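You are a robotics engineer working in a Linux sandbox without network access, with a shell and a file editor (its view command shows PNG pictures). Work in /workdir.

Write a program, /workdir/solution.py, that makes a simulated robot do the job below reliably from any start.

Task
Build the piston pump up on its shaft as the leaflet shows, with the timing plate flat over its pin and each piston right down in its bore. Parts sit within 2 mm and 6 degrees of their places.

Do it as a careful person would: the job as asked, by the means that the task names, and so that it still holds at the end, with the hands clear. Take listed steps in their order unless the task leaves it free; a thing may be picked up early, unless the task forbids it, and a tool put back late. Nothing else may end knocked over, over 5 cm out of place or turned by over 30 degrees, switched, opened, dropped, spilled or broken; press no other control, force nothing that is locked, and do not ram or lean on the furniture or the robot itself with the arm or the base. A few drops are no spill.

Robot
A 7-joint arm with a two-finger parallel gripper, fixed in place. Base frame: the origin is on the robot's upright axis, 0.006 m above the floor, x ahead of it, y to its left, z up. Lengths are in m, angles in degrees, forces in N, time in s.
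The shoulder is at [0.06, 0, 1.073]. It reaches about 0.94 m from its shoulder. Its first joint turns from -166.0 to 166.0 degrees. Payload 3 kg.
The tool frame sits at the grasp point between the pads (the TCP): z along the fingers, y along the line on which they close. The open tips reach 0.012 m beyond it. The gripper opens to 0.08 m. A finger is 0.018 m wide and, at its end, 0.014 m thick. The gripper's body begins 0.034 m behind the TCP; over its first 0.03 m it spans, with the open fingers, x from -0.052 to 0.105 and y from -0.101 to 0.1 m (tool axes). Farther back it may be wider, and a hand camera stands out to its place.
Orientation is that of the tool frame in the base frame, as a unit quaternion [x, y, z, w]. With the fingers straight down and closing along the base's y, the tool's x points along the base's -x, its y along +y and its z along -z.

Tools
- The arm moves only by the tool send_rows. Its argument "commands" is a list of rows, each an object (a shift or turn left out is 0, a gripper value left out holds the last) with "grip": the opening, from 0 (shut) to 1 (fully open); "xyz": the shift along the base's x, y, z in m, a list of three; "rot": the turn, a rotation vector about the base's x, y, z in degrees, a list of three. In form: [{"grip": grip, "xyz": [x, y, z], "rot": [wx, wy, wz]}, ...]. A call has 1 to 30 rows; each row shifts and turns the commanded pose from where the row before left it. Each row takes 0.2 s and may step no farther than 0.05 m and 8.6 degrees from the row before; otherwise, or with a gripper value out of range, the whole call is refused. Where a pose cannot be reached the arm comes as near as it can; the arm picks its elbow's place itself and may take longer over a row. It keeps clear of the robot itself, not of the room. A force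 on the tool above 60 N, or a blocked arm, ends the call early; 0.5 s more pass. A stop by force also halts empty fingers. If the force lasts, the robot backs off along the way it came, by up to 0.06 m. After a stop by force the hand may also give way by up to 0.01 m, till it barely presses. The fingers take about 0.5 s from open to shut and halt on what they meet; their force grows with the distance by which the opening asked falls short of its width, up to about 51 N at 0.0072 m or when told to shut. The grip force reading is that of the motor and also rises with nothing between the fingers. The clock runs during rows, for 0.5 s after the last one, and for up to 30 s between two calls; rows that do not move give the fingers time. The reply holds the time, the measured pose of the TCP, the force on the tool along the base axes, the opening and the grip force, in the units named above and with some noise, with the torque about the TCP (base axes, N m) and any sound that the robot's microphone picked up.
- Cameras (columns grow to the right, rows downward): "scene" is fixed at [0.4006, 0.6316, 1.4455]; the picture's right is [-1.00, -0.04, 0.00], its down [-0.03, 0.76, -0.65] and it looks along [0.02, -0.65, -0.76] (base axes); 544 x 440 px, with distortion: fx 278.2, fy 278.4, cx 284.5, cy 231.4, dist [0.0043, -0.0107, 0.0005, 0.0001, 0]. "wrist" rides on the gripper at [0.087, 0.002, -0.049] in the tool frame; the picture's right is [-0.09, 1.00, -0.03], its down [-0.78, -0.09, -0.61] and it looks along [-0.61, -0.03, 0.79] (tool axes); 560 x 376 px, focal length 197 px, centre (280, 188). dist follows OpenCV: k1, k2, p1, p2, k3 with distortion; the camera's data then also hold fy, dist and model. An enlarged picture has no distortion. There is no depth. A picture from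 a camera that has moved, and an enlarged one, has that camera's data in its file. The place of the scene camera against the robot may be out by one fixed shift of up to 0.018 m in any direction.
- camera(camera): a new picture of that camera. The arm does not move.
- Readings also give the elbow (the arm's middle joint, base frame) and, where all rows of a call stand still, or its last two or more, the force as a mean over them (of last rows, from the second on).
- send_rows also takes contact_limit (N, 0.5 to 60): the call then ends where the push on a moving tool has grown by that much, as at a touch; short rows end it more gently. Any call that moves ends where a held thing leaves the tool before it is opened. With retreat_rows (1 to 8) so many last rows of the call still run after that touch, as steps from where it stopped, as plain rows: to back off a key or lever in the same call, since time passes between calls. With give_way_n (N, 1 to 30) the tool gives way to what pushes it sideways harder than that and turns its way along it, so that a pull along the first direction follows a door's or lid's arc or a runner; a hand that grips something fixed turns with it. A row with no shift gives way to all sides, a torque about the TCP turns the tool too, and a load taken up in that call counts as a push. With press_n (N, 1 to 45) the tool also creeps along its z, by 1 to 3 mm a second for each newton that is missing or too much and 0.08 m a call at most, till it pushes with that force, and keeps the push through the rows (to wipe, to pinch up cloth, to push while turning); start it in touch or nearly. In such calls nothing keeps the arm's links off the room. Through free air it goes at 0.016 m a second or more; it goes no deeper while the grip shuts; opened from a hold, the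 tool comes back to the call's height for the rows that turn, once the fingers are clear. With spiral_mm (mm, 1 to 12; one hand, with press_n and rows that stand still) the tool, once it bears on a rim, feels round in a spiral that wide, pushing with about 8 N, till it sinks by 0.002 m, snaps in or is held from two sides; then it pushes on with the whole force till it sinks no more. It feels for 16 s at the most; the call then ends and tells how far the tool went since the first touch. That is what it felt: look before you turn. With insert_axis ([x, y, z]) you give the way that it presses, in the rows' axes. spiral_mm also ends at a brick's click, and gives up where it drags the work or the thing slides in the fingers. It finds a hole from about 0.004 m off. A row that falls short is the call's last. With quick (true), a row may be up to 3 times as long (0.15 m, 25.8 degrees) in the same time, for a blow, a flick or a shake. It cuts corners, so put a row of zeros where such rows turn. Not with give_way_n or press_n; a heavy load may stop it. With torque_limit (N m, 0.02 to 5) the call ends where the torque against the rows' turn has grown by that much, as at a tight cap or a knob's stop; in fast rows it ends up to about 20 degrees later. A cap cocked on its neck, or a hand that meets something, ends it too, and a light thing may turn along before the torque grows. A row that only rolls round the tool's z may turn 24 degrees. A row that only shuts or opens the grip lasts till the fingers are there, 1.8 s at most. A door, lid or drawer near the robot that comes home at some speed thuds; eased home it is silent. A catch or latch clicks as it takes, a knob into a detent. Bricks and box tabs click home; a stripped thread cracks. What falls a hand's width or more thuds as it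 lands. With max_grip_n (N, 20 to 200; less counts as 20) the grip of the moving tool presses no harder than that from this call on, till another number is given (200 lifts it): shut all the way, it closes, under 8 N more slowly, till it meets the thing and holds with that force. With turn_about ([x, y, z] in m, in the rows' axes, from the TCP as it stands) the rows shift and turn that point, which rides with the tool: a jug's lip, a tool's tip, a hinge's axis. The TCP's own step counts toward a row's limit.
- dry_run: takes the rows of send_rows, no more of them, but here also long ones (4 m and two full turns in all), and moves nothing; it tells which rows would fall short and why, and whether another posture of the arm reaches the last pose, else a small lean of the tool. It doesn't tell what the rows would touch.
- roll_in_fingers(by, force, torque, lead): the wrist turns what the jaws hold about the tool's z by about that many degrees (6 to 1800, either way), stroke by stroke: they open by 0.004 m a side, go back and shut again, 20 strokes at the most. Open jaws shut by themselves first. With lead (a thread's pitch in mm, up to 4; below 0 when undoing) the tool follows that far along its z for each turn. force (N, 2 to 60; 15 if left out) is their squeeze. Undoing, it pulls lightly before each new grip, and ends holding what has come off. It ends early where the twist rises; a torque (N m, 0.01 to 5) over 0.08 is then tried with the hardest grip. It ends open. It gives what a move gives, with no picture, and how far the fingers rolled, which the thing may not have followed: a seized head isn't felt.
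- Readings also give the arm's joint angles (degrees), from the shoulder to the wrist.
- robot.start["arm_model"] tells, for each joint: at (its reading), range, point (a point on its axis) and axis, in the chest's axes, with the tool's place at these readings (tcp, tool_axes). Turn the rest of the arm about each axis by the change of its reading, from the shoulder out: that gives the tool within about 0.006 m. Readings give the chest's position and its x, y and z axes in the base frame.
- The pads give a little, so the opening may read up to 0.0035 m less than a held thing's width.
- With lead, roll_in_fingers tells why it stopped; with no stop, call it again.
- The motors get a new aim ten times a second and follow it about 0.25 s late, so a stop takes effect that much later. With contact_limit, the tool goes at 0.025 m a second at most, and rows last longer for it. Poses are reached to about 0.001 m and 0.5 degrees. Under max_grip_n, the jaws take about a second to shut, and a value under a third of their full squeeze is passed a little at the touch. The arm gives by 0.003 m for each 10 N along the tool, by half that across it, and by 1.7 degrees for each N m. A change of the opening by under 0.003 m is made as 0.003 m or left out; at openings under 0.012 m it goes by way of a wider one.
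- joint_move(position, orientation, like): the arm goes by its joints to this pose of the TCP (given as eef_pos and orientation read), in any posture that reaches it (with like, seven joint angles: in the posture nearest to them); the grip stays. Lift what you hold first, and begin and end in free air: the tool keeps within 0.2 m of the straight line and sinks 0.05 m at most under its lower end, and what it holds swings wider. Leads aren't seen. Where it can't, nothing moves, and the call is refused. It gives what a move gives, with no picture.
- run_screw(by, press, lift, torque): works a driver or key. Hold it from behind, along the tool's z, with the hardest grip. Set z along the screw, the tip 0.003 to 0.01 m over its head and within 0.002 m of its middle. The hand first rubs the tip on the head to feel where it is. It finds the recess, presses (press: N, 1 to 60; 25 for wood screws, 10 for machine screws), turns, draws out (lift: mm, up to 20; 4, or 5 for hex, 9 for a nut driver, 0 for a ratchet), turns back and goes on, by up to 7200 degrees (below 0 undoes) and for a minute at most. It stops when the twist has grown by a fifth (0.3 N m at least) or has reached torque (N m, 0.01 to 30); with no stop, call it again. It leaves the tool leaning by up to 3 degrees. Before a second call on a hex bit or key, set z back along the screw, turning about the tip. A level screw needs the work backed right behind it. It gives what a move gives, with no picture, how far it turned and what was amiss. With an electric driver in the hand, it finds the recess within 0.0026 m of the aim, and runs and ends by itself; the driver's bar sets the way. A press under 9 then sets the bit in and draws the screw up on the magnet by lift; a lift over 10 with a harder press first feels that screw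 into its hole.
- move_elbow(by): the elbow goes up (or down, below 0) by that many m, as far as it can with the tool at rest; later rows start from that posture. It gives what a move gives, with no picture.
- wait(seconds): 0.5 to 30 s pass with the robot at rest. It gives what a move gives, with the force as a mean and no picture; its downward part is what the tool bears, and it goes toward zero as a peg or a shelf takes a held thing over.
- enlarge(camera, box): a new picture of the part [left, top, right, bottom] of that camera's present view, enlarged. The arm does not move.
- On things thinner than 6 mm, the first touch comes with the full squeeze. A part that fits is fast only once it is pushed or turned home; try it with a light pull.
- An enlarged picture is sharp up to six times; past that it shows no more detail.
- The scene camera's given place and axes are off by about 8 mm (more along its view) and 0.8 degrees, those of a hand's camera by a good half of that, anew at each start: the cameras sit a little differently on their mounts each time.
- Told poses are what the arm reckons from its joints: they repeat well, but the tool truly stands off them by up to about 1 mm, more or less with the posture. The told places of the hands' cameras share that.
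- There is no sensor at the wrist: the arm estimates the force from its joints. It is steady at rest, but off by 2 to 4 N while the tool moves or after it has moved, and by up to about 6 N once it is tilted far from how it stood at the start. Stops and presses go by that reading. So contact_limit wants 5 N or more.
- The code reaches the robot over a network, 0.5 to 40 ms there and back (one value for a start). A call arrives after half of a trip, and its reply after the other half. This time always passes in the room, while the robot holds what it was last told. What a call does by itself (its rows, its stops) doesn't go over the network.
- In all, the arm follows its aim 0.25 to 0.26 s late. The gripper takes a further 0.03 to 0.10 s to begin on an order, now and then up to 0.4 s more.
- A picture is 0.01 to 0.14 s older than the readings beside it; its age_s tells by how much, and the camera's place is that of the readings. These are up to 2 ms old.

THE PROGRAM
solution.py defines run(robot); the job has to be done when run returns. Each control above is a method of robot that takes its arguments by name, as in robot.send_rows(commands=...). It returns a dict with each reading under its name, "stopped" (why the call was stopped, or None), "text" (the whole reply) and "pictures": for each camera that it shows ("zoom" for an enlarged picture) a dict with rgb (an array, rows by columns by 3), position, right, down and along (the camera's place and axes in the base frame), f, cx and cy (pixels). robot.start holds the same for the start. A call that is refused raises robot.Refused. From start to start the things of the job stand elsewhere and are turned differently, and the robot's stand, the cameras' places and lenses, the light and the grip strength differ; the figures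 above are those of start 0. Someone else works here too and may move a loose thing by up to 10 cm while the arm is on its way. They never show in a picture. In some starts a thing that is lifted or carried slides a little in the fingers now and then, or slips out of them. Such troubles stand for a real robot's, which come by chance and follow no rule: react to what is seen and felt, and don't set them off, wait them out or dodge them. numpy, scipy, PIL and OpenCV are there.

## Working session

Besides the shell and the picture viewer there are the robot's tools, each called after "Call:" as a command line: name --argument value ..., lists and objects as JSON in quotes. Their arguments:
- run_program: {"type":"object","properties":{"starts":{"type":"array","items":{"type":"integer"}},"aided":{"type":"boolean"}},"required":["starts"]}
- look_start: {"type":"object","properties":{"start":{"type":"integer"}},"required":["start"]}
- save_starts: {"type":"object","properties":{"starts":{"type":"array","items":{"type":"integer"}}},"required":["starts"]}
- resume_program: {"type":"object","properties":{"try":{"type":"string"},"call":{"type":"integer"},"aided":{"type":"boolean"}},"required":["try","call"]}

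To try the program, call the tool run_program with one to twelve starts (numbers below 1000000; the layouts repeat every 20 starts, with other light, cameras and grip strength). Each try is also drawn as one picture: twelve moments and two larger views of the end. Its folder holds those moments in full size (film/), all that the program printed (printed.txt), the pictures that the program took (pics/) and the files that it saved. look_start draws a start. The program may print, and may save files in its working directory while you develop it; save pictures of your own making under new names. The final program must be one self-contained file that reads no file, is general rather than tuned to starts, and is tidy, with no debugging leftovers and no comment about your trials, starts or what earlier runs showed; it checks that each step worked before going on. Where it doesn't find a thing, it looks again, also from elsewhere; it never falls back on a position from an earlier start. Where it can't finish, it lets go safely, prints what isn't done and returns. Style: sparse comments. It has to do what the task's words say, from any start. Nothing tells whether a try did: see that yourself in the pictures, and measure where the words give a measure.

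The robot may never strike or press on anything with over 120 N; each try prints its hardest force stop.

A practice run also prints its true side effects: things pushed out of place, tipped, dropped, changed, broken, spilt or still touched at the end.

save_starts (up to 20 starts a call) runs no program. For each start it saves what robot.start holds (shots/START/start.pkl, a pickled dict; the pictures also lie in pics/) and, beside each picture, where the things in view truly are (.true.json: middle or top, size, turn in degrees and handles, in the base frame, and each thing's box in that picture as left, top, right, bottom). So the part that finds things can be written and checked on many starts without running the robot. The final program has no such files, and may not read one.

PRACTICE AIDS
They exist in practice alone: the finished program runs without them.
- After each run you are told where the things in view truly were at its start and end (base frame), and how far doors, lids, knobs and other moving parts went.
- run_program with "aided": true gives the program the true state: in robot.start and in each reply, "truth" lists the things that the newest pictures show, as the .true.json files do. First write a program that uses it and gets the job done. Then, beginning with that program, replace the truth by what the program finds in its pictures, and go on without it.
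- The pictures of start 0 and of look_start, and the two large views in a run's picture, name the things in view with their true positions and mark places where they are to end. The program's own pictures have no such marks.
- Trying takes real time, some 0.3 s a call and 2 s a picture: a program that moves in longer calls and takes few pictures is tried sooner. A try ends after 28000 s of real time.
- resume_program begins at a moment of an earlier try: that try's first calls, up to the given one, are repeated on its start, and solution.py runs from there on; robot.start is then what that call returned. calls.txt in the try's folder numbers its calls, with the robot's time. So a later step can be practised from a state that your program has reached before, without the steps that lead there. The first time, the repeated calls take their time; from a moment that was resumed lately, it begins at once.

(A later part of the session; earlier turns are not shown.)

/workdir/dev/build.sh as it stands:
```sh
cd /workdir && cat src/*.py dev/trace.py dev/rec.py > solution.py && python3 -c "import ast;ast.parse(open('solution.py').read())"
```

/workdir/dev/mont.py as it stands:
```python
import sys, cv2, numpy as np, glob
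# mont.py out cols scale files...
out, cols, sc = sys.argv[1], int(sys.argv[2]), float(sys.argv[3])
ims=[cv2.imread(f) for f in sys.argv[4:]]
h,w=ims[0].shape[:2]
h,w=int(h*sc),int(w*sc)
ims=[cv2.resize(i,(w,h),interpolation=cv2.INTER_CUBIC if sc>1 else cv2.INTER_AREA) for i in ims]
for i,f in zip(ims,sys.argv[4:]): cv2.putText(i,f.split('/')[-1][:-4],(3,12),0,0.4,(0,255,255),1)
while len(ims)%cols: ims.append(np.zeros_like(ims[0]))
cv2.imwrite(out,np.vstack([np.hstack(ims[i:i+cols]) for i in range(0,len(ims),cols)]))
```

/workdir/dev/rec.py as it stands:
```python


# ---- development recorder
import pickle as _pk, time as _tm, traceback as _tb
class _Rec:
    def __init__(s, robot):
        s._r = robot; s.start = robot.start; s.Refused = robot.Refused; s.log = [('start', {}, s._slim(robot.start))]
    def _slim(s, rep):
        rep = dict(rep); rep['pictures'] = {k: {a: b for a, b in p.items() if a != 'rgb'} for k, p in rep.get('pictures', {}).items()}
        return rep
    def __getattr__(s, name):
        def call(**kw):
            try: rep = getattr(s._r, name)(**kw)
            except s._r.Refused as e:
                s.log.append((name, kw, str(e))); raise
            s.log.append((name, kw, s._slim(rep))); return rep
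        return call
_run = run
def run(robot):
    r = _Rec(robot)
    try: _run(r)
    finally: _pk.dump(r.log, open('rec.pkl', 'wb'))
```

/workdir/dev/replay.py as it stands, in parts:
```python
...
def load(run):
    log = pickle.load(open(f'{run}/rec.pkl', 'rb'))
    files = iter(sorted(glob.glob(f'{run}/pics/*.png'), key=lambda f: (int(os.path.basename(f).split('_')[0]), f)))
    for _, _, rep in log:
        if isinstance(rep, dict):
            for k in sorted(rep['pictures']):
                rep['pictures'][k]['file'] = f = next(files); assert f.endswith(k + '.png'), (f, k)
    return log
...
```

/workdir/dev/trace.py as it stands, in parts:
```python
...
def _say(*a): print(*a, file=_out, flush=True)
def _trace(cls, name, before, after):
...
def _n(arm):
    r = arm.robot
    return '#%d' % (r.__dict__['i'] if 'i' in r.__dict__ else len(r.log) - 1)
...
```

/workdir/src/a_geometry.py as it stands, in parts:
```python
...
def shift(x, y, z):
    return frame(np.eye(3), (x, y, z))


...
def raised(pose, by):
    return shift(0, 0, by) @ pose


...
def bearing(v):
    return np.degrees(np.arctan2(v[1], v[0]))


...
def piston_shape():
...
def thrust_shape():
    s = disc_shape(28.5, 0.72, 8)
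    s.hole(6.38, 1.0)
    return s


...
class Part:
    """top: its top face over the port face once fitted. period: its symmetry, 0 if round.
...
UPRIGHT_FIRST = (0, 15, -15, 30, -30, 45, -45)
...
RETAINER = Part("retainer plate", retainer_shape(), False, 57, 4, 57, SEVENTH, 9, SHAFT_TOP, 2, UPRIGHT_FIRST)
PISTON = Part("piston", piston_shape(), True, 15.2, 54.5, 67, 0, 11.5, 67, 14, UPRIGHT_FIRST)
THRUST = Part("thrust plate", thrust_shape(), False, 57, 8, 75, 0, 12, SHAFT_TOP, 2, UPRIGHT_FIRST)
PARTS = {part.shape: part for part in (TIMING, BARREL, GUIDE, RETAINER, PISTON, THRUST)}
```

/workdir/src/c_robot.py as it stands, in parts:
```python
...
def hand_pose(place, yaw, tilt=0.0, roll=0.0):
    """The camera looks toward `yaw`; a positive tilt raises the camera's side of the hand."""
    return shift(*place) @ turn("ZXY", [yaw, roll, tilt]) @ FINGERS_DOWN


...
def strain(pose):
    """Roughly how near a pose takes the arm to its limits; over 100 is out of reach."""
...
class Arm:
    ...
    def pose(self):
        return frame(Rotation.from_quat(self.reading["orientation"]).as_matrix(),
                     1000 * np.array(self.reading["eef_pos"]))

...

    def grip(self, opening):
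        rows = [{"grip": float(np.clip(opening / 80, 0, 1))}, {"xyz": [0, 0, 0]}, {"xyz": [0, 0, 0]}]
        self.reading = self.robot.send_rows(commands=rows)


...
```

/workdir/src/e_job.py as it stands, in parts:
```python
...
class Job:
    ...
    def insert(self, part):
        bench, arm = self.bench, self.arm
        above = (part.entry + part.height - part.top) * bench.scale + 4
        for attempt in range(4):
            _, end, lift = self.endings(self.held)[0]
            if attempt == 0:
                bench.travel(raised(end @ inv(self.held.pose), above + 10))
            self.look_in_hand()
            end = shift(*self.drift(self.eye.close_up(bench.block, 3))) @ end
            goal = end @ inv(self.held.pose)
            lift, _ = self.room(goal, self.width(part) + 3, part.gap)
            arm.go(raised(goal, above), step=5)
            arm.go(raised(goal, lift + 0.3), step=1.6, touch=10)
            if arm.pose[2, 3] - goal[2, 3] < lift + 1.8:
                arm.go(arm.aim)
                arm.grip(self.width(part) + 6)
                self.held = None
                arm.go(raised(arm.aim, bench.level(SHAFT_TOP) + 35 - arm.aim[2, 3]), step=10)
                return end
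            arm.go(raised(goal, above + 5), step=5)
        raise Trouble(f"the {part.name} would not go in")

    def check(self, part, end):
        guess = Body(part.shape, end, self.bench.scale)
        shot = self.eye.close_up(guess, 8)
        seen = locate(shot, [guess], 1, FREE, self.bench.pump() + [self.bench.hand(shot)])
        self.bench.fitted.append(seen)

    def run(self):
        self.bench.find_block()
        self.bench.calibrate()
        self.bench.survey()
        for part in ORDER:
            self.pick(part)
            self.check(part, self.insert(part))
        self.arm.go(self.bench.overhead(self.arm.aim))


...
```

```bash
cd /workdir && cat runs/008_start0/trace.txt; ls runs/008_start0; ls runs/008_start0/pics | tail -20; ls runs/008_start0/film; tail -30 runs/008_start0/calls.txt
```

```text
block [696.89 318.74 783.16] -50.48 0.9638 [ 6.34 -7.76  1.93  0.4  -0.15  0.33]
#39 survey [('reta', 0.72), ('timi', 0.73), ('barr', 0.85), (' guide', 0.76), ('pist', 0.8), ('pist', 0.69), ('pist', 0.68), ('pist', 0.61), ('pist', 0.56), ('pist', 0.53), ('thru', 0.73), ('pist', 0.77)]
#47   down ok [ 0.33 -0.7   1.07] [-1.6, -1.0, 2.9]
#51 PICKED timing plate sup 0.00 w 54.1 [576. 421. 787. 167.  45.   0.]
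#53   in hand [ 0.29  0.53 -0.39 -0.04  0.12 -0.4 ] sup 0.77 w 54.1
#54   drift [-0.01 -0.   -0.18]
#57   down ok [ 0.09 -0.76 -0.37] [-1.3, -1.8, 0.3]
#61   check [ 0.08 -0.6  -0.93 -0.3  -0.28  0.18] sup 0.86
#69   down ok [ 0.44  0.14 -0.  ] [0.1, 0.2, 1.0]
#73 PICKED barrel sup 0.00 w 53.8 [396. 441. 808. 103.  -0.   0.]
#75   in hand [-0.12 -0.5   0.16  0.02 -0.03 -0.07] sup 0.76 w 53.8
#76   drift [0.18 0.06 0.09]
#79   down ok [ 0.03 -0.2  -0.64] [0.4, 0.3, -3.6]
#83   check [ 0.11 -0.16 -0.29  0.26 -0.09  0.2 ] sup 0.82
#91   down ok [-0.86 -0.62 -1.15] [-0.1, 0.5, -0.2]
#95 PICKED retainer guide sup 0.00 w 20.3 [353. 391. 781. 103.   0.  -0.]
#97   in hand [-2.08  0.31  0.48 -0.18  3.17  1.43] sup 0.41 w 20.3
#98   drift [ 0.08  0.05 -0.01]
#100   down ok [0.11 1.25 0.25] [2.3, 4.0, 3.3]
#104   check [-0.51 -0.6   1.66 -0.09 -0.34  0.26] sup 0.48
#112   down ok [ 0.31 -0.79 -1.78] [0.1, 1.2, 0.5]
#116 PICKED retainer plate sup 0.00 w 53.8 [517. 495. 782.  90.  -0.   0.]
#118   in hand [-0.15 -0.53 -0.04 -0.01  0.02  0.11] sup 0.75 w 53.8
#119   drift [ 0.08 -0.07 -0.02]
#121   down ok [ 0.5  -0.91  0.52] [0.4, -0.3, 3.4]
#125   check [ 0.38 -0.78  0.83  0.05 -0.03 -0.05] sup 0.78
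#133   down ok [ 0.56 -0.15  0.27] [-1.3, 0.8, 0.1]
#137 PICKED piston sup 0.00 w 13.5 [682. 123. 821.  51.   0.   0.]
#139   in hand [ 0.26 -0.91  0.25 -1.56 -0.09 -0.4 ] sup 0.74 w 13.5
#140   drift [-0.12  0.2   0.13]
#142   down TOUCH [ 0.54 -0.15 22.08] [-1.1, 0.0, -0.4]
#144   in hand [ 0.06  0.04 -0.03  0.13 -0.02  0.02] sup 0.72 w 13.5
#145   drift [ 0.02 -0.15 -0.09]
#147   down TOUCH [ 0.37 -0.06 22.43] [-0.6, -0.5, 0.3]
#149   in hand [-0.02 -0.    0.03  0.06  0.03 -0.02] sup 0.73 w 13.5
#150   drift [ 0.13 -0.07 -0.05]
#152   down TOUCH [ 0.97 -0.22 22.35] [-0.7, -0.1, 0.5]
#154   in hand [0.   0.01 0.01 0.11 0.01 0.03] sup 0.75 w 13.5
#155   drift [ 0.31 -0.24 -0.04]
#157   down TOUCH [ 0.67 -0.05 22.9 ] [-0.1, 0.0, 1.7]
calls.txt
film
film.png
pics
printed.txt
rec.pkl
solution.py
trace.txt
153_zoom.json
153_zoom.png
157_zoom.json
157_zoom.png
166_zoom.json
166_zoom.png
167_zoom.json
167_zoom.png
172_zoom.json
172_zoom.png
173_zoom.json
173_zoom.png
178_zoom.json
178_zoom.png
179_zoom.json
179_zoom.png
183_zoom.json
183_zoom.png
184_zoom.json
184_zoom.png
00_0s.png
01_17s.png
02_35s.png
03_46s.png
04_64s.png
05_89s.png
06_113s.png
07_134s.png
08_161s.png
09_180s.png
10_211s.png
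11_242s.png
129 189.4 s dry_run
130 192.1 s send_rows
131 192.1 s enlarge
132 193.3 s send_rows
133 195.6 s send_rows
134 196.7 s send_rows
135 198.1 s send_rows
136 199.4 s send_rows
137 201.3 s send_rows
138 204.6 s send_rows
139 204.6 s enlarge
140 204.7 s enlarge
141 206.0 s send_rows
142 211.4 s send_rows
143 213.9 s send_rows
144 214.1 s enlarge
145 214.2 s enlarge
146 215.5 s send_rows
147 220.8 s send_rows
148 223.3 s send_rows
149 223.6 s enlarge
150 223.6 s enlarge
151 224.8 s send_rows
152 230.0 s send_rows
153 232.5 s send_rows
154 232.7 s enlarge
155 232.8 s enlarge
156 234.2 s send_rows
157 239.3 s send_rows
158 241.8 s send_rows
```

```bash
cd /workdir && python3 dev/mont.py dev/m.png 2 1 runs/008_start0/pics/166_zoom.png runs/008_start0/pics/167_zoom.png runs/008_start0/pics/183_zoom.png runs/008_start0/pics/184_zoom.png; python3 - <<'E'
exec(open('/workdir/dev/replay.py').read())
log=load('/workdir/runs/008_start0')
for i in (141,142,146,147): print(i, log[i][2]['text'], '\n')
E
```

```text
141 time: 206.0
eef_pos: [0.6966, 0.3367, 0.9059]
orientation: [0.713, -0.701, 0.006, -0.006]
wrist_force: [0.6, -0.2, -0.3]
mean force: [0.67, -0.16, -0.34]
moment: [0.01, 0.07, 0.05]
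grip_width: 0.0135
grasp_force: 51.4
joint angles: [6.5, 43.7, 28.0, 84.0, -23.3, 57.1, -50.7]
elbow: [0.325, 0.0691, 1.251]
joints allow a turn about the tool's z of: [200.0, -170.0]
chest position: [0.0001, -0.0001, 1.0728]
chest axes: [[1.0, 0.0, 0.0], [0.0, 1.0, 0.0], [0.0, 0.0, 1.0]] 

142 time: 211.4
eef_pos: [0.6966, 0.3375, 0.8744]
orientation: [0.713, -0.701, 0.01, -0.009]
wrist_force: [-1.1, 0.0, -0.4]
moment: [-0.07, -0.06, -0.07]
grip_width: 0.0135
grasp_force: 51.1
joint angles: [7.3, 46.1, 26.7, 84.6, -24.6, 53.8, -49.8]
elbow: [0.332, 0.072, 1.2389]
joints allow a turn about the tool's z of: [200.0, -170.0]
chest position: [0.0001, -0.0001, 1.0728]
chest axes: [[1.0, 0.0, 0.0], [0.0, 1.0, 0.0], [0.0, 0.0, 1.0]]
stopped in row 24: the force on the tool changed by as much as was asked; the commanded pose now lies on the row's line, as far along as the tool got 

146 time: 215.5
eef_pos: [0.6966, 0.337, 0.9056]
orientation: [0.713, -0.701, 0.009, -0.009]
wrist_force: [-0.1, -0.1, 0.4]
mean force: [-0.21, -0.16, 0.29]
moment: [-0.02, 0.0, 0.0]
grip_width: 0.0135
grasp_force: 50.9
joint angles: [6.8, 43.4, 27.6, 84.4, -23.3, 56.5, -50.5]
elbow: [0.324, 0.0699, 1.252]
joints allow a turn about the tool's z of: [200.0, -170.0]
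chest position: [0.0001, -0.0001, 1.0728]
chest axes: [[1.0, 0.0, 0.0], [0.0, 1.0, 0.0], [0.0, 0.0, 1.0]] 

147 time: 220.8
eef_pos: [0.6966, 0.3373, 0.8748]
orientation: [0.713, -0.701, 0.009, -0.009]
wrist_force: [-0.6, -0.5, 0.3]
moment: [0.11, -0.02, 0.08]
grip_width: 0.0135
grasp_force: 51.6
joint angles: [7.5, 46.0, 26.4, 84.6, -24.3, 53.7, -49.9]
elbow: [0.3319, 0.073, 1.239]
joints allow a turn about the tool's z of: [200.0, -170.0]
chest position: [0.0001, -0.0001, 1.0728]
chest axes: [[1.0, 0.0, 0.0], [0.0, 1.0, 0.0], [0.0, 0.0, 1.0]]
stopped in row 24: the force on the tool changed by as much as was asked; the commanded pose now lies on the row's line, as far along as the tool got 
```

View /workdir/dev/m.png

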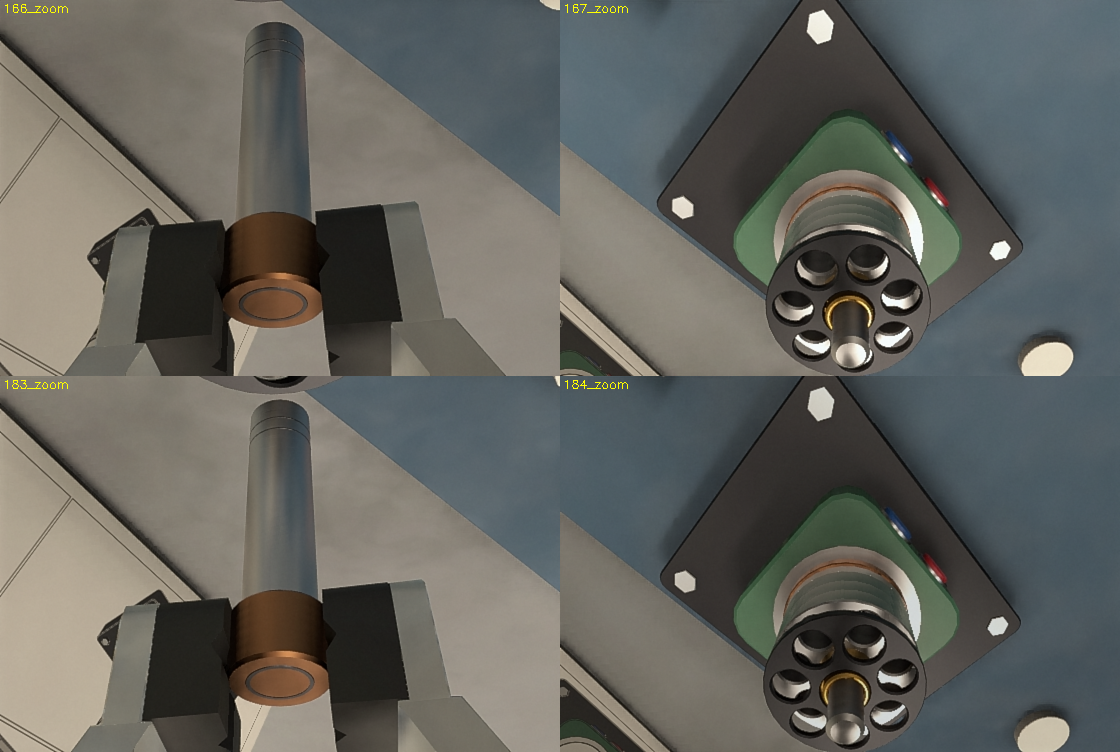

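View /workdir/runs/008_start0/film/10_211s.png

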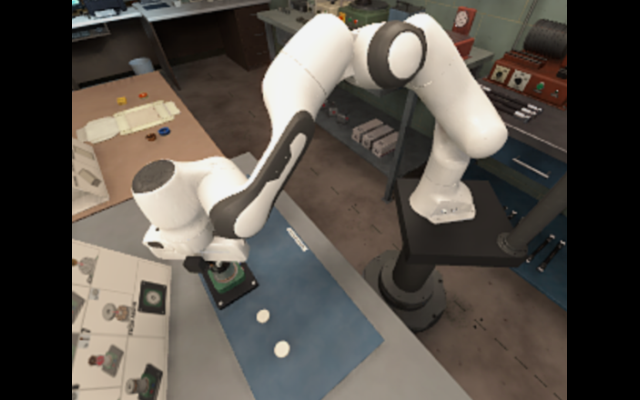

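```bash
cd /workdir && cat > solution.py <<'E'
import numpy as np
def run(robot):
    def go(d, **k):
        r = robot.send_rows(commands=[dict(xyz=[x/1000 for x in d], **k)] + [{"xyz":[0,0,0]}]*3)
        print(np.round(1000*np.array(r['eef_pos']),1), r['wrist_force'], r['moment'], r['grip_width'], r['stopped'], [l for l in r['text'].split('\n') if 'sound' in l])
        return r
    robot.enlarge(camera='wrist', box=[190,130,370,250])
    for i in range(12):
        r = go([0,0,-1])
        if abs(r['wrist_force'][2]) > 25: break
    robot.camera(camera='wrist')
    go([0,0,0], grip=0.27)
    go([0,0,25])
    robot.camera(camera='wrist')
E
```

```text
(no output)
```

Call:
resume_program --try "008_start0" --call 142 --aided true

```text
start 0: the program ran to its end; ended at 230 s after 17 calls; force stops 0; side effects: the hand isn't clear of pp piston4; picture: runs/009_start0/film.png
truly, at the start (base frame, m): timing plate middle [0.578, 0.42, 0.753], turned -11.0 degrees; piston barrel middle [0.396, 0.44, 0.761], turned -86.0 degrees; retainer guide middle [0.352, 0.391, 0.749], turned 32.0 degrees; retainer plate middle [0.516, 0.495, 0.752], turned -40.0 degrees; thrust plate middle [0.843, 0.007, 0.753], turned -51.0 degrees; slipper piston middle [0.717, 0.171, 0.768], turned -141.0 degrees; slipper piston middle [0.788, 0.172, 0.768], turned -51.0 degrees; slipper piston middle [0.792, 0.136, 0.768], turned -75.0 degrees; slipper piston middle [0.837, 0.07, 0.768], turned 5.0 degrees; slipper piston middle [0.682, 0.123, 0.768], turned -31.0 degrees; slipper piston middle [0.73, 0.076, 0.768], turned -59.0 degrees; slipper piston middle [0.787, 0.055, 0.768], turned -122.0 degrees
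truly, at the end (base frame, m): timing plate middle [0.697, 0.318, 0.785], turned -51.0 degrees; piston barrel middle [0.697, 0.318, 0.808], turned -102.0 degrees; retainer guide middle [0.697, 0.318, 0.834], turned 5.0 degrees; retainer plate middle [0.697, 0.318, 0.836], turned -51.0 degrees; slipper piston middle [0.697, 0.336, 0.839], turned 9.0 degrees; port block middle [0.697, 0.318, 0.801], turned -51.0 degrees; piston pump board middle [0.631, 0.264, 0.748], turned -51.0 degrees; leaflet middle [0.894, 0.517, 0.867], turned -67.0 degrees
[696.5 337.2 874.3] [0.2, 0.4, 2.5] [0.05, 0.09, -0.11] 0.0135 None []
[696.5 337.2 874.3] [-0.2, 0.0, 4.3] [0.02, 0.11, -0.11] 0.0135 None []
[696.6 337.2 874.3] [-0.9, -0.3, 5.9] [-0.01, 0.13, -0.11] 0.0135 None []
[696.6 337.3 874.3] [-1.3, -0.5, 7.8] [-0.02, 0.18, -0.12] 0.0135 None []
[696.7 337.4 873.9] [-1.2, -0.7, 8.9] [-0.07, 0.22, -0.11] 0.0135 None []
[696.8 337.5 873.7] [-1.2, -0.8, 9.0] [-0.08, 0.24, -0.1] 0.0135 None []
[696.8 337.4 872.3] [-2.2, -1.9, 9.6] [0.11, 0.05, 0.14] 0.0135 None []
[696.9 337.4 871.8] [-2.1, -1.7, 8.9] [0.09, 0.09, 0.1] 0.0135 None []
[696.8 337.4 870.4] [-1.7, -1.7, 11.3] [0.13, 0.24, -0.05] 0.0135 None []
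[696.8 337.4 870.1] [-1.7, -1.8, 11.4] [0.14, 0.25, -0.05] 0.0135 None []
[696.8 337.3 868.5] [-1.9, -1.6, 10.2] [0.09, 0.22, -0.02] 0.0135 None []
[696.8 337.4 867.3] [-2.6, -0.6, 10.0] [-0.01, 0.2, -0.02] 0.0135 None []
[696.6 337.2 867.4] [-0.1, -0.8, 0.4] [0.08, 0.11, -0.05] 0.0216 None []
[696.7 337.6 887.8] [0.4, 0.0, -1.3] [0.02, 0.12, -0.15] 0.0216 None []
```

```bash
cd /workdir && cat > solution.py <<'E'
import numpy as np
def run(robot):
    def go(d, n=1, **k):
        r = robot.send_rows(commands=[dict(xyz=[x/1000 for x in d], **k)]*n + [{"xyz":[0,0,0]}]*3)
        print(np.round(1000*np.array(r['eef_pos']),1), r['wrist_force'], r['moment'], r['grip_width'], r['stopped'], r['text'].split('\n')[13:])
        return r
    go([0,0,0], grip=0.27)
    go([0,0,25])
    go([0,0,0], grip=0)
    robot.enlarge(camera='wrist', box=[190,130,370,250])
    go([0,0,-2], 8)
    for i in range(30):
        r = go([0,0,-2])
        if abs(r['wrist_force'][2]) > 35: break
    robot.enlarge(camera='wrist', box=[190,150,370,270])
    go([0,0,10], 4)
    robot.enlarge(camera='wrist', box=[190,130,370,250])
E
```

```text
(no output)
```

Call:
resume_program --try "008_start0" --call 142 --aided true

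```text
start 0: the program ran to its end; ended at 249 s after 30 calls; force stops 0; side effects: none; picture: runs/010_start0/film.png
truly, at the start (base frame, m): timing plate middle [0.578, 0.42, 0.753], turned -11.0 degrees; piston barrel middle [0.396, 0.44, 0.761], turned -86.0 degrees; retainer guide middle [0.352, 0.391, 0.749], turned 32.0 degrees; retainer plate middle [0.516, 0.495, 0.752], turned -40.0 degrees; thrust plate middle [0.843, 0.007, 0.753], turned -51.0 degrees; slipper piston middle [0.717, 0.171, 0.768], turned -141.0 degrees; slipper piston middle [0.788, 0.172, 0.768], turned -51.0 degrees; slipper piston middle [0.792, 0.136, 0.768], turned -75.0 degrees; slipper piston middle [0.837, 0.07, 0.768], turned 5.0 degrees; slipper piston middle [0.682, 0.123, 0.768], turned -31.0 degrees; slipper piston middle [0.73, 0.076, 0.768], turned -59.0 degrees; slipper piston middle [0.787, 0.055, 0.768], turned -122.0 degrees
truly, at the end (base frame, m): timing plate middle [0.698, 0.318, 0.785], turned -51.0 degrees; piston barrel middle [0.697, 0.318, 0.808], turned -102.0 degrees; retainer guide middle [0.697, 0.318, 0.834], turned 5.0 degrees; retainer plate middle [0.697, 0.318, 0.836], turned -51.0 degrees; slipper piston middle [0.697, 0.337, 0.822], turned 8.0 degrees; port block middle [0.697, 0.318, 0.801], turned -51.0 degrees; piston pump board middle [0.631, 0.264, 0.748], turned -51.0 degrees; leaflet middle [0.894, 0.517, 0.867], turned -67.0 degrees
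[696.4 336.5 874.5] [0.5, 0.3, -0.3] [-0.03, 0.12, -0.04] 0.0216 None []
[696.7 337.5 899.8] [-0.6, -0.8, 0.7] [0.04, -0.11, -0.14] 0.0216 None []
[696.7 337.5 899.8] [-0.7, -0.8, 0.7] [0.03, -0.11, -0.14] 0.0 None []
[696.4 337.3 885.1] [-0.2, 0.7, 2.3] [-0.06, -0.01, 0.04] 0.0 None []
[696.5 337.4 885.1] [-1.2, 0.0, 6.0] [-0.08, 0.01, 0.04] 0.0 None []
[697. 338. 885.] [-1.2, 0.1, 8.8] [-0.14, 0.03, 0.07] 0.0 None []
[697.4 337.4 882.9] [-1.2, -0.1, 8.5] [-0.22, 0.18, -0.02] 0.0 None []
[696.7 338.  881.2] [-0.6, -0.8, 9.4] [-0.05, 0.22, -0.02] 0.0 None []
[697.3 337.6 879.8] [-2.4, -0.6, 9.5] [0.06, 0.1, 0.07] 0.0 None []
[696.6 337.2 877.3] [-1.8, -0.2, 9.3] [-0.07, 0.1, 0.01] 0.0 None []
[696.7 337.3 875.2] [-1.7, 0.3, 8.8] [-0.09, 0.05, 0.06] 0.0 None []
[697.2 337.6 873.5] [-1.2, -0.8, 9.1] [0.0, 0.12, 0.02] 0.0 None []
[697.3 337.6 870.6] [-1.2, -0.7, 9.9] [-0.04, 0.08, 0.08] 0.0 None []
[697.1 337.5 868.6] [-2.1, -0.2, 7.9] [-0.01, 0.02, 0.01] 0.0 None []
[697.3 337.5 866.3] [-2.3, -0.3, 9.5] [-0.01, 0.04, 0.0] 0.0 None []
[696.6 337.6 865.2] [-2.0, -1.0, 9.1] [0.04, -0.04, 0.12] 0.0 None []
[697.2 337.5 863.2] [-2.6, -0.1, 10.5] [-0.07, 0.02, 0.1] 0.0 None []
[697.1 337.3 861.1] [-3.1, -1.2, 9.9] [-0.08, 0.08, 0.08] 0.0 None []
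[697.1 337.3 861.1] [-2.1, -1.2, 12.4] [-0.08, 0.09, 0.09] 0.0 None []
[697.2 337.3 861.1] [-3.3, -1.8, 15.8] [-0.11, 0.12, 0.09] 0.0 None []
[697.2 337.3 861. ] [-4.7, -2.6, 19.3] [-0.13, 0.15, 0.07] 0.0 None []
[697.2 337.4 861. ] [-6.0, -3.4, 22.8] [-0.14, 0.19, 0.05] 0.0 None []
[697.3 337.4 861. ] [-7.4, -4.2, 26.2] [-0.14, 0.21, 0.04] 0.0 None []
[697.3 337.4 860.9] [-8.7, -5.0, 29.7] [-0.16, 0.25, 0.01] 0.0 None []
[697.4 337.5 860.9] [-10.2, -5.9, 33.3] [-0.17, 0.28, 0.01] 0.0 None []
[697.5 337.5 860.9] [-11.4, -6.6, 36.6] [-0.19, 0.31, -0.01] 0.0 None []
[696.4 337.1 879.6] [0.4, -0.2, 0.1] [0.13, -0.08, -0.2] 0.0 None []
```

```bash
cd /workdir && ls runs/010_start0/pics; python3 dev/mont.py dev/m.png 2 1 runs/010_start0/pics/*zoom.png; cat shots/0/pics/*wrist.true.json | head -c 2500
```

```text
175_zoom.json
175_zoom.png
202_zoom.json
202_zoom.png
204_zoom.json
204_zoom.png
{"time_s": 0.0, "things": [{"name": "timing plate", "centre": [0.578, 0.42, 0.753], "size": [0.055, 0.055, 0.006], "yaw": -11.0, "tilt": 0, "foot_top_z": [0.75, 0.755], "box": [474, 133, 504, 157]}, {"name": "piston barrel", "centre": [0.396, 0.44, 0.761], "size": [0.054, 0.054, 0.039], "yaw": -86.0, "tilt": 0, "foot_top_z": [0.742, 0.781], "box": [534, 25, 560, 64]}, {"name": "retainer guide", "centre": [0.352, 0.391, 0.749], "size": [0.021, 0.021, 0.014], "yaw": 32.0, "tilt": 0, "foot_top_z": [0.742, 0.755], "box": [533, 3, 557, 21]}, {"name": "retainer plate", "centre": [0.516, 0.495, 0.752], "size": [0.055, 0.055, 0.004], "yaw": -40.0, "tilt": 0, "foot_top_z": [0.75, 0.753], "box": [525, 99, 560, 127]}, {"name": "thrust plate", "centre": [0.843, 0.007, 0.753], "size": [0.055, 0.055, 0.008], "yaw": -51.0, "tilt": 0, "foot_top_z": [0.75, 0.757], "box": [296, 232, 314, 245]}, {"name":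 "slipper piston", "centre": [0.717, 0.171, 0.768], "size": [0.015, 0.015, 0.053], "yaw": -141.0, "tilt": 0, "foot_top_z": [0.742, 0.795], "box": [362, 199, 374, 216]}, {"name": "slipper piston", "centre": [0.788, 0.172, 0.768], "size": [0.015, 0.015, 0.053], "yaw": -51.0, "tilt": 0, "foot_top_z": [0.742, 0.795], "box": [360, 222, 370, 234]}, {"name": "slipper piston", "centre": [0.792, 0.136, 0.768], "size": [0.015, 0.015, 0.053], "yaw": -75.0, "tilt": 0, "foot_top_z": [0.742, 0.795], "box": [346, 219, 356, 236]}, {"name": "slipper piston", "centre": [0.837, 0.07, 0.768], "size": [0.015, 0.015, 0.053], "yaw": 5.0, "tilt": 0, "foot_top_z": [0.742, 0.795], "box": [325, 231, 331, 248]}, {"name": "slipper piston", "centre": [0.682, 0.123, 0.768], "size": [0.015, 0.015, 0.053], "yaw": -31.0, "tilt": 0, "foot_top_z": [0.742, 0.795], "box": [345, 191, 357, 208]}, {"name": "slipper piston", "centre": [0.73, 0.076, 0.768], "size": [0.015, 0.015, 0.053], "yaw": -59.0, "tilt": 0, "foot_top_z": [0.742, 0.795], "box": [328, 210, 336, 223]}, {"name": "slipper piston", "centre": [0.787, 0.055, 0.768], "size": [0.015, 0.015, 0.053], "yaw": -122.0, "tilt": 0, "foot_top_z": [0.742, 0.795], "box": [319, 222, 327, 238]}]}
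```

View /workdir/dev/m.png

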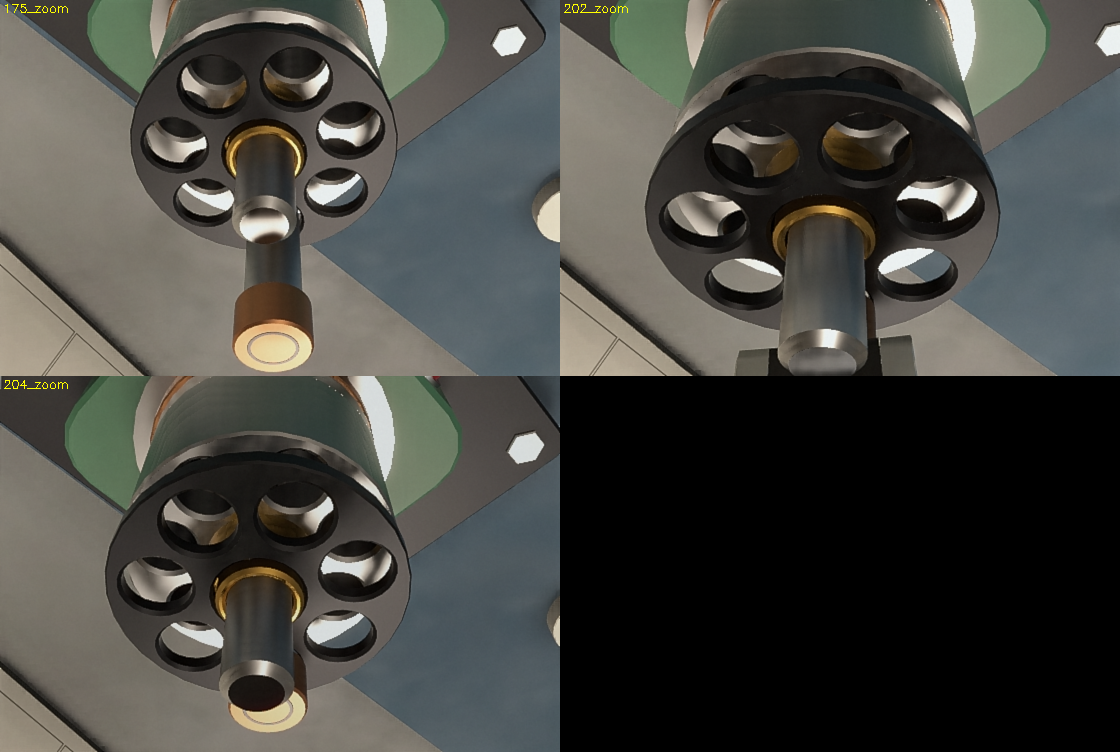

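View /workdir/runs/010_start0/film.png

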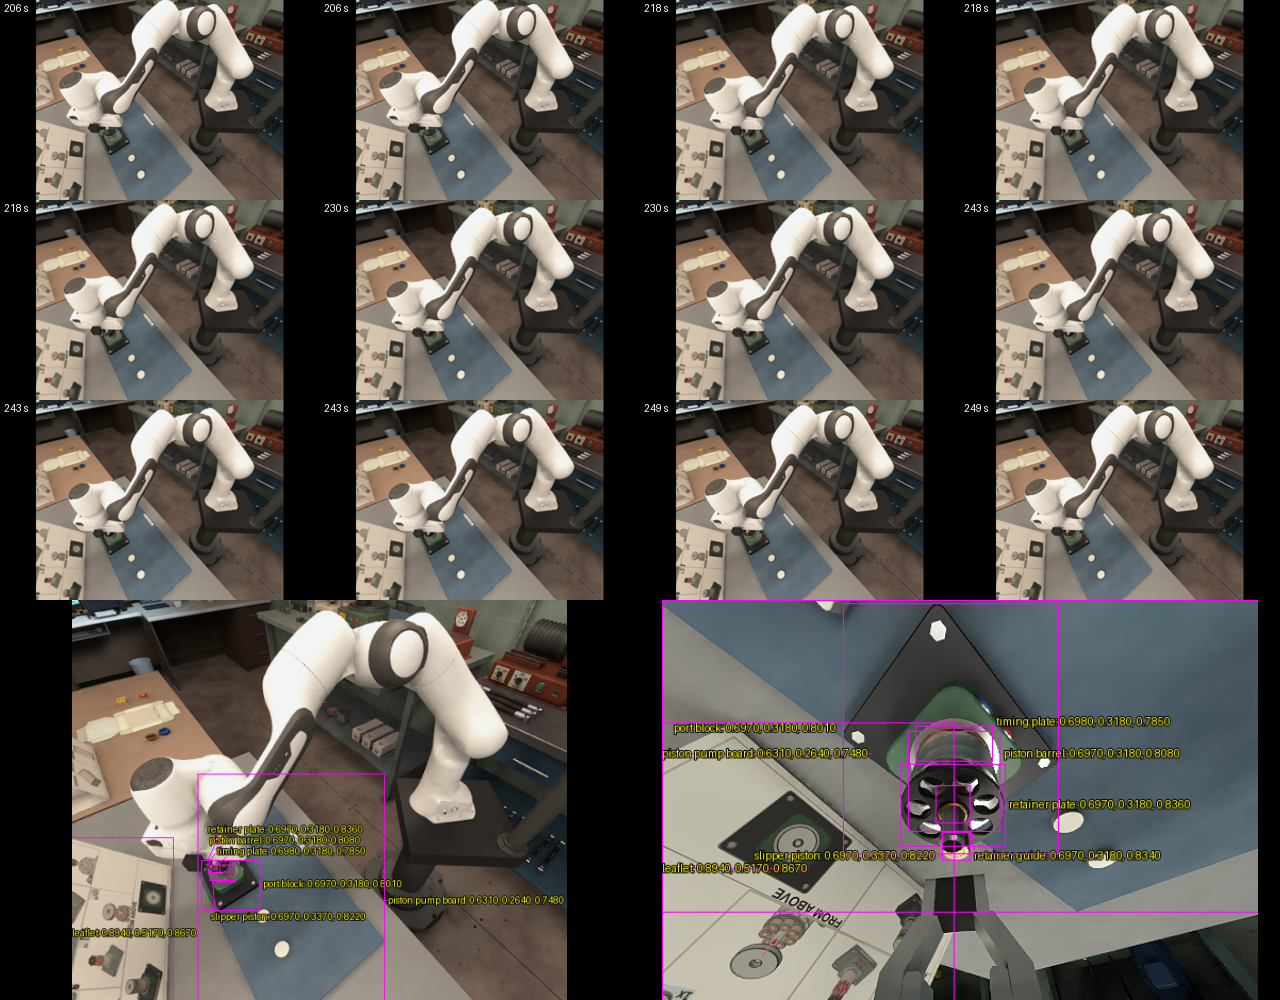

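```bash
cd /workdir && python3 - <<'E'
import re
p='src/a_geometry.py'; s=open(p).read()
s=s.replace('''PISTON = Part("piston", piston_shape(), True, 15.2, 54.5, 67, 0, 11.5, 67, 14, UPRIGHT_FIRST)
THRUST = Part("thrust plate", thrust_shape(), False, 57, 8, 75,''','''PISTON = Part("piston", piston_shape(), True, 15.2, 54.5, 68, 0, 11.5, 68, 22, UPRIGHT_FIRST)
THRUST = Part("thrust plate", thrust_shape(), False, 57, 8, 76,''')
open(p,'w').write(s)
p='src/c_robot.py'; s=open(p).read()
s=s.replace('''    def grip(self, opening):''','''    def push(self, level, firm, most):
        """Bears down till it is stopped at `level` with a firm force (N), or elsewhere with the most."""
        rest = np.array(self.reading["wrist_force"])
        while self.pose[2, 3] > level - 6:
            force = self.reading["wrist_force"] - rest
            if force[2] > (firm if self.pose[2, 3] < level + 1 else most) or self.pose[2, 3] > self.aim[2, 3] + 40:
                break
            step = np.r_[0.1 * (force - np.clip(force, -4, 4))[:2], -3 if force[2] < 30 else -1.5]
            self.reading = self.robot.send_rows(commands=[{"xyz": (step / 1000).tolist()}])
            self.aim = shift(*step) @ self.aim
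            if self.reading["stopped"]:
                self.aim, self.readings = self.pose, 1
                break

    def grip(self, opening):''')
open(p,'w').write(s)
p='src/e_job.py'; s=open(p).read()
s=s.replace('''            if arm.pose[2, 3] - goal[2, 3] < lift + 1.8:''','''            if arm.pose[2, 3] - goal[2, 3] < (27 if part is PISTON else lift + 1.8):''')
s=s.replace('''    def check(self, part, end):''','''    def press(self, seat):
        """Pushes a piston home with the shut fingertips."""
        radial = bearing(seat[:3, 3] - self.bench.block.place)
        home = min((hand_pose(seat[:3, 3] + [0, 0, 11.7], radial + side) for side in (180, 0)),
                   key=lambda pose: round(strain(pose) / 10))
        self.arm.go(raised(home, 45))
        self.arm.grip(0)
        self.arm.go(home, step=4, touch=6)
        self.arm.push(home[2, 3], 22, 48)
        proud = self.arm.pose[2, 3] - home[2, 3]
        self.arm.go(raised(home, 30), step=10)
        return proud

    def check(self, part, end):''')
s=s.replace('''            self.check(part, self.insert(part))''','''            end = self.insert(part)
            if part is PISTON:
                self.press(end)
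            self.check(part, end)''')
open(p,'w').write(s)
open('dev/trace.py','a').write('''_trace(Job, 'press', None, lambda s, b, r, *a: _say(_n(s.arm), '  pressed', r))
_trace(Arm, 'push', None, lambda s, b, r, *a: _say(_n(s), '  push', s.reading['wrist_force']))
''')
E
sh dev/build.sh
```

```text
(no output)
```

Call:
run_program --starts '[0,1,2]' --aided true

```text
start 0: the program ran to its end; ended at 575 s after 411 calls; force stops 0; side effects: none; picture: runs/011_start0/film.png
truly, at the start (base frame, m): timing plate middle [0.578, 0.42, 0.753], turned -11.0 degrees; piston barrel middle [0.396, 0.44, 0.761], turned -86.0 degrees; retainer guide middle [0.352, 0.391, 0.749], turned 32.0 degrees; retainer plate middle [0.516, 0.495, 0.752], turned -40.0 degrees; thrust plate middle [0.843, 0.007, 0.753], turned -51.0 degrees; slipper piston middle [0.717, 0.171, 0.768], turned -141.0 degrees; slipper piston middle [0.788, 0.172, 0.768], turned -51.0 degrees; slipper piston middle [0.792, 0.136, 0.768], turned -75.0 degrees; slipper piston middle [0.837, 0.07, 0.768], turned 5.0 degrees; slipper piston middle [0.682, 0.123, 0.768], turned -31.0 degrees; slipper piston middle [0.73, 0.076, 0.768], turned -59.0 degrees; slipper piston middle [0.787, 0.055, 0.768], turned -122.0 degrees
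truly, at the end (base frame, m): timing plate middle [0.698, 0.318, 0.785], turned -51.0 degrees; piston barrel middle [0.698, 0.319, 0.808], turned -102.0 degrees; retainer plate middle [0.698, 0.319, 0.836], turned -50.0 degrees; thrust plate middle [0.698, 0.318, 0.853], turned -114.0 degrees; slipper piston middle [0.707, 0.303, 0.822], turned -22.0 degrees; slipper piston middle [0.69, 0.302, 0.822], turned -46.0 degrees; slipper piston middle [0.706, 0.495, 0.741], turned 12.0 degrees; port block middle [0.698, 0.319, 0.801], turned -51.0 degrees; piston pump board middle [0.632, 0.264, 0.748], turned -51.0 degrees; leaflet middle [0.894, 0.517, 0.867], turned -67.0 degrees

start 1: the program ran to its end; ended at 162 s after 116 calls; force stops 0; side effects: pp guide is still touched; picture: runs/011_start1/film.png
truly, at the start (base frame, m): timing plate middle [0.544, 0.38, 0.764], turned -16.0 degrees; piston barrel middle [0.555, 0.119, 0.773], turned -39.0 degrees; retainer guide middle [0.474, 0.336, 0.761], turned -55.0 degrees; retainer plate middle [0.489, 0.46, 0.763], turned -45.0 degrees; thrust plate middle [0.77, -0.056, 0.765], turned -56.0 degrees; slipper piston middle [0.705, 0.15, 0.78], turned -56.0 degrees; slipper piston middle [0.663, 0.085, 0.78], turned -31.0 degrees; slipper piston middle [0.755, 0.077, 0.78], turned -56.0 degrees; slipper piston middle [0.782, -0.002, 0.78], turned 35.0 degrees; slipper piston middle [0.615, 0.075, 0.78], turned 56.0 degrees; slipper piston middle [0.684, 0.038, 0.78], turned 81.0 degrees; slipper piston middle [0.638, -0.056, 0.78], turned -158.0 degrees
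truly, at the end (base frame, m): timing plate middle [0.653, 0.267, 0.797], turned -56.0 degrees; piston barrel middle [0.653, 0.268, 0.82], turned -56.0 degrees; retainer guide middle [0.653, 0.268, 0.889], turned -70.0 degrees; retainer plate middle [0.489, 0.46, 0.763], turned -45.0 degrees; thrust plate middle [0.77, -0.056, 0.765], turned -56.0 degrees; slipper piston middle [0.705, 0.15, 0.78], turned -56.0 degrees; slipper piston middle [0.663, 0.085, 0.78], turned -31.0 degrees; slipper piston middle [0.755, 0.077, 0.78], turned -56.0 degrees; slipper piston middle [0.782, -0.002, 0.78], turned 35.0 degrees; slipper piston middle [0.615, 0.075, 0.78], turned 56.0 degrees; slipper piston middle [0.684, 0.038, 0.78], turned 81.0 degrees; slipper piston middle [0.638, -0.056, 0.78], turned -158.0 degrees; port block middle [0.653, 0.268, 0.813], turned -56.0 degrees; piston pump board middle [0.582, 0.22, 0.76], turned -56.0 degrees; leaflet middle [0.795, 0.474, 0.879], turned -47.0 degrees
the retainer guide would not go in

start 2: the program ran to its end; ended at 162 s after 116 calls; force stops 0; side effects: pp guide is still touched; picture: runs/011_start2/film.png
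truly, at the start (base frame, m): timing plate middle [0.377, 0.541, 0.75], turned 1.0 degrees; piston barrel middle [0.443, 0.388, 0.759], turned -25.0 degrees; retainer guide middle [0.275, 0.436, 0.746], turned -79.0 degrees; retainer plate middle [0.299, 0.603, 0.749], turned -28.0 degrees; thrust plate middle [0.734, 0.194, 0.751], turned -10.0 degrees; slipper piston middle [0.606, 0.364, 0.766], turned -39.0 degrees; slipper piston middle [0.641, 0.335, 0.766], turned -39.0 degrees; slipper piston middle [0.714, 0.343, 0.766], turned -159.0 degrees; slipper piston middle [0.666, 0.245, 0.766], turned -44.0 degrees; slipper piston middle [0.567, 0.255, 0.766], turned 169.0 degrees; slipper piston middle [0.582, 0.209, 0.766], turned 178.0 degrees; slipper piston middle [0.636, 0.17, 0.766], turned 85.0 degrees
truly, at the end (base frame, m): timing plate middle [0.519, 0.464, 0.784], turned -39.0 degrees; piston barrel middle [0.519, 0.463, 0.807], turned -39.0 degrees; retainer guide middle [0.519, 0.464, 0.875], turned -94.0 degrees; retainer plate middle [0.299, 0.603, 0.749], turned -28.0 degrees; thrust plate middle [0.734, 0.194, 0.751], turned -10.0 degrees; slipper piston middle [0.606, 0.364, 0.766], turned -39.0 degrees; slipper piston middle [0.641, 0.335, 0.766], turned -39.0 degrees; slipper piston middle [0.714, 0.343, 0.766], turned -159.0 degrees; slipper piston middle [0.666, 0.245, 0.766], turned -44.0 degrees; slipper piston middle [0.567, 0.255, 0.766], turned 169.0 degrees; slipper piston middle [0.582, 0.209, 0.766], turned 178.0 degrees; slipper piston middle [0.636, 0.17, 0.766], turned 85.0 degrees; port block middle [0.518, 0.463, 0.8], turned -39.0 degrees; piston pump board middle [0.464, 0.395, 0.745], turned -39.0 degrees; leaflet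 middle [0.699, 0.667, 0.864], turned -26.0 degrees
the retainer guide would not go in
```

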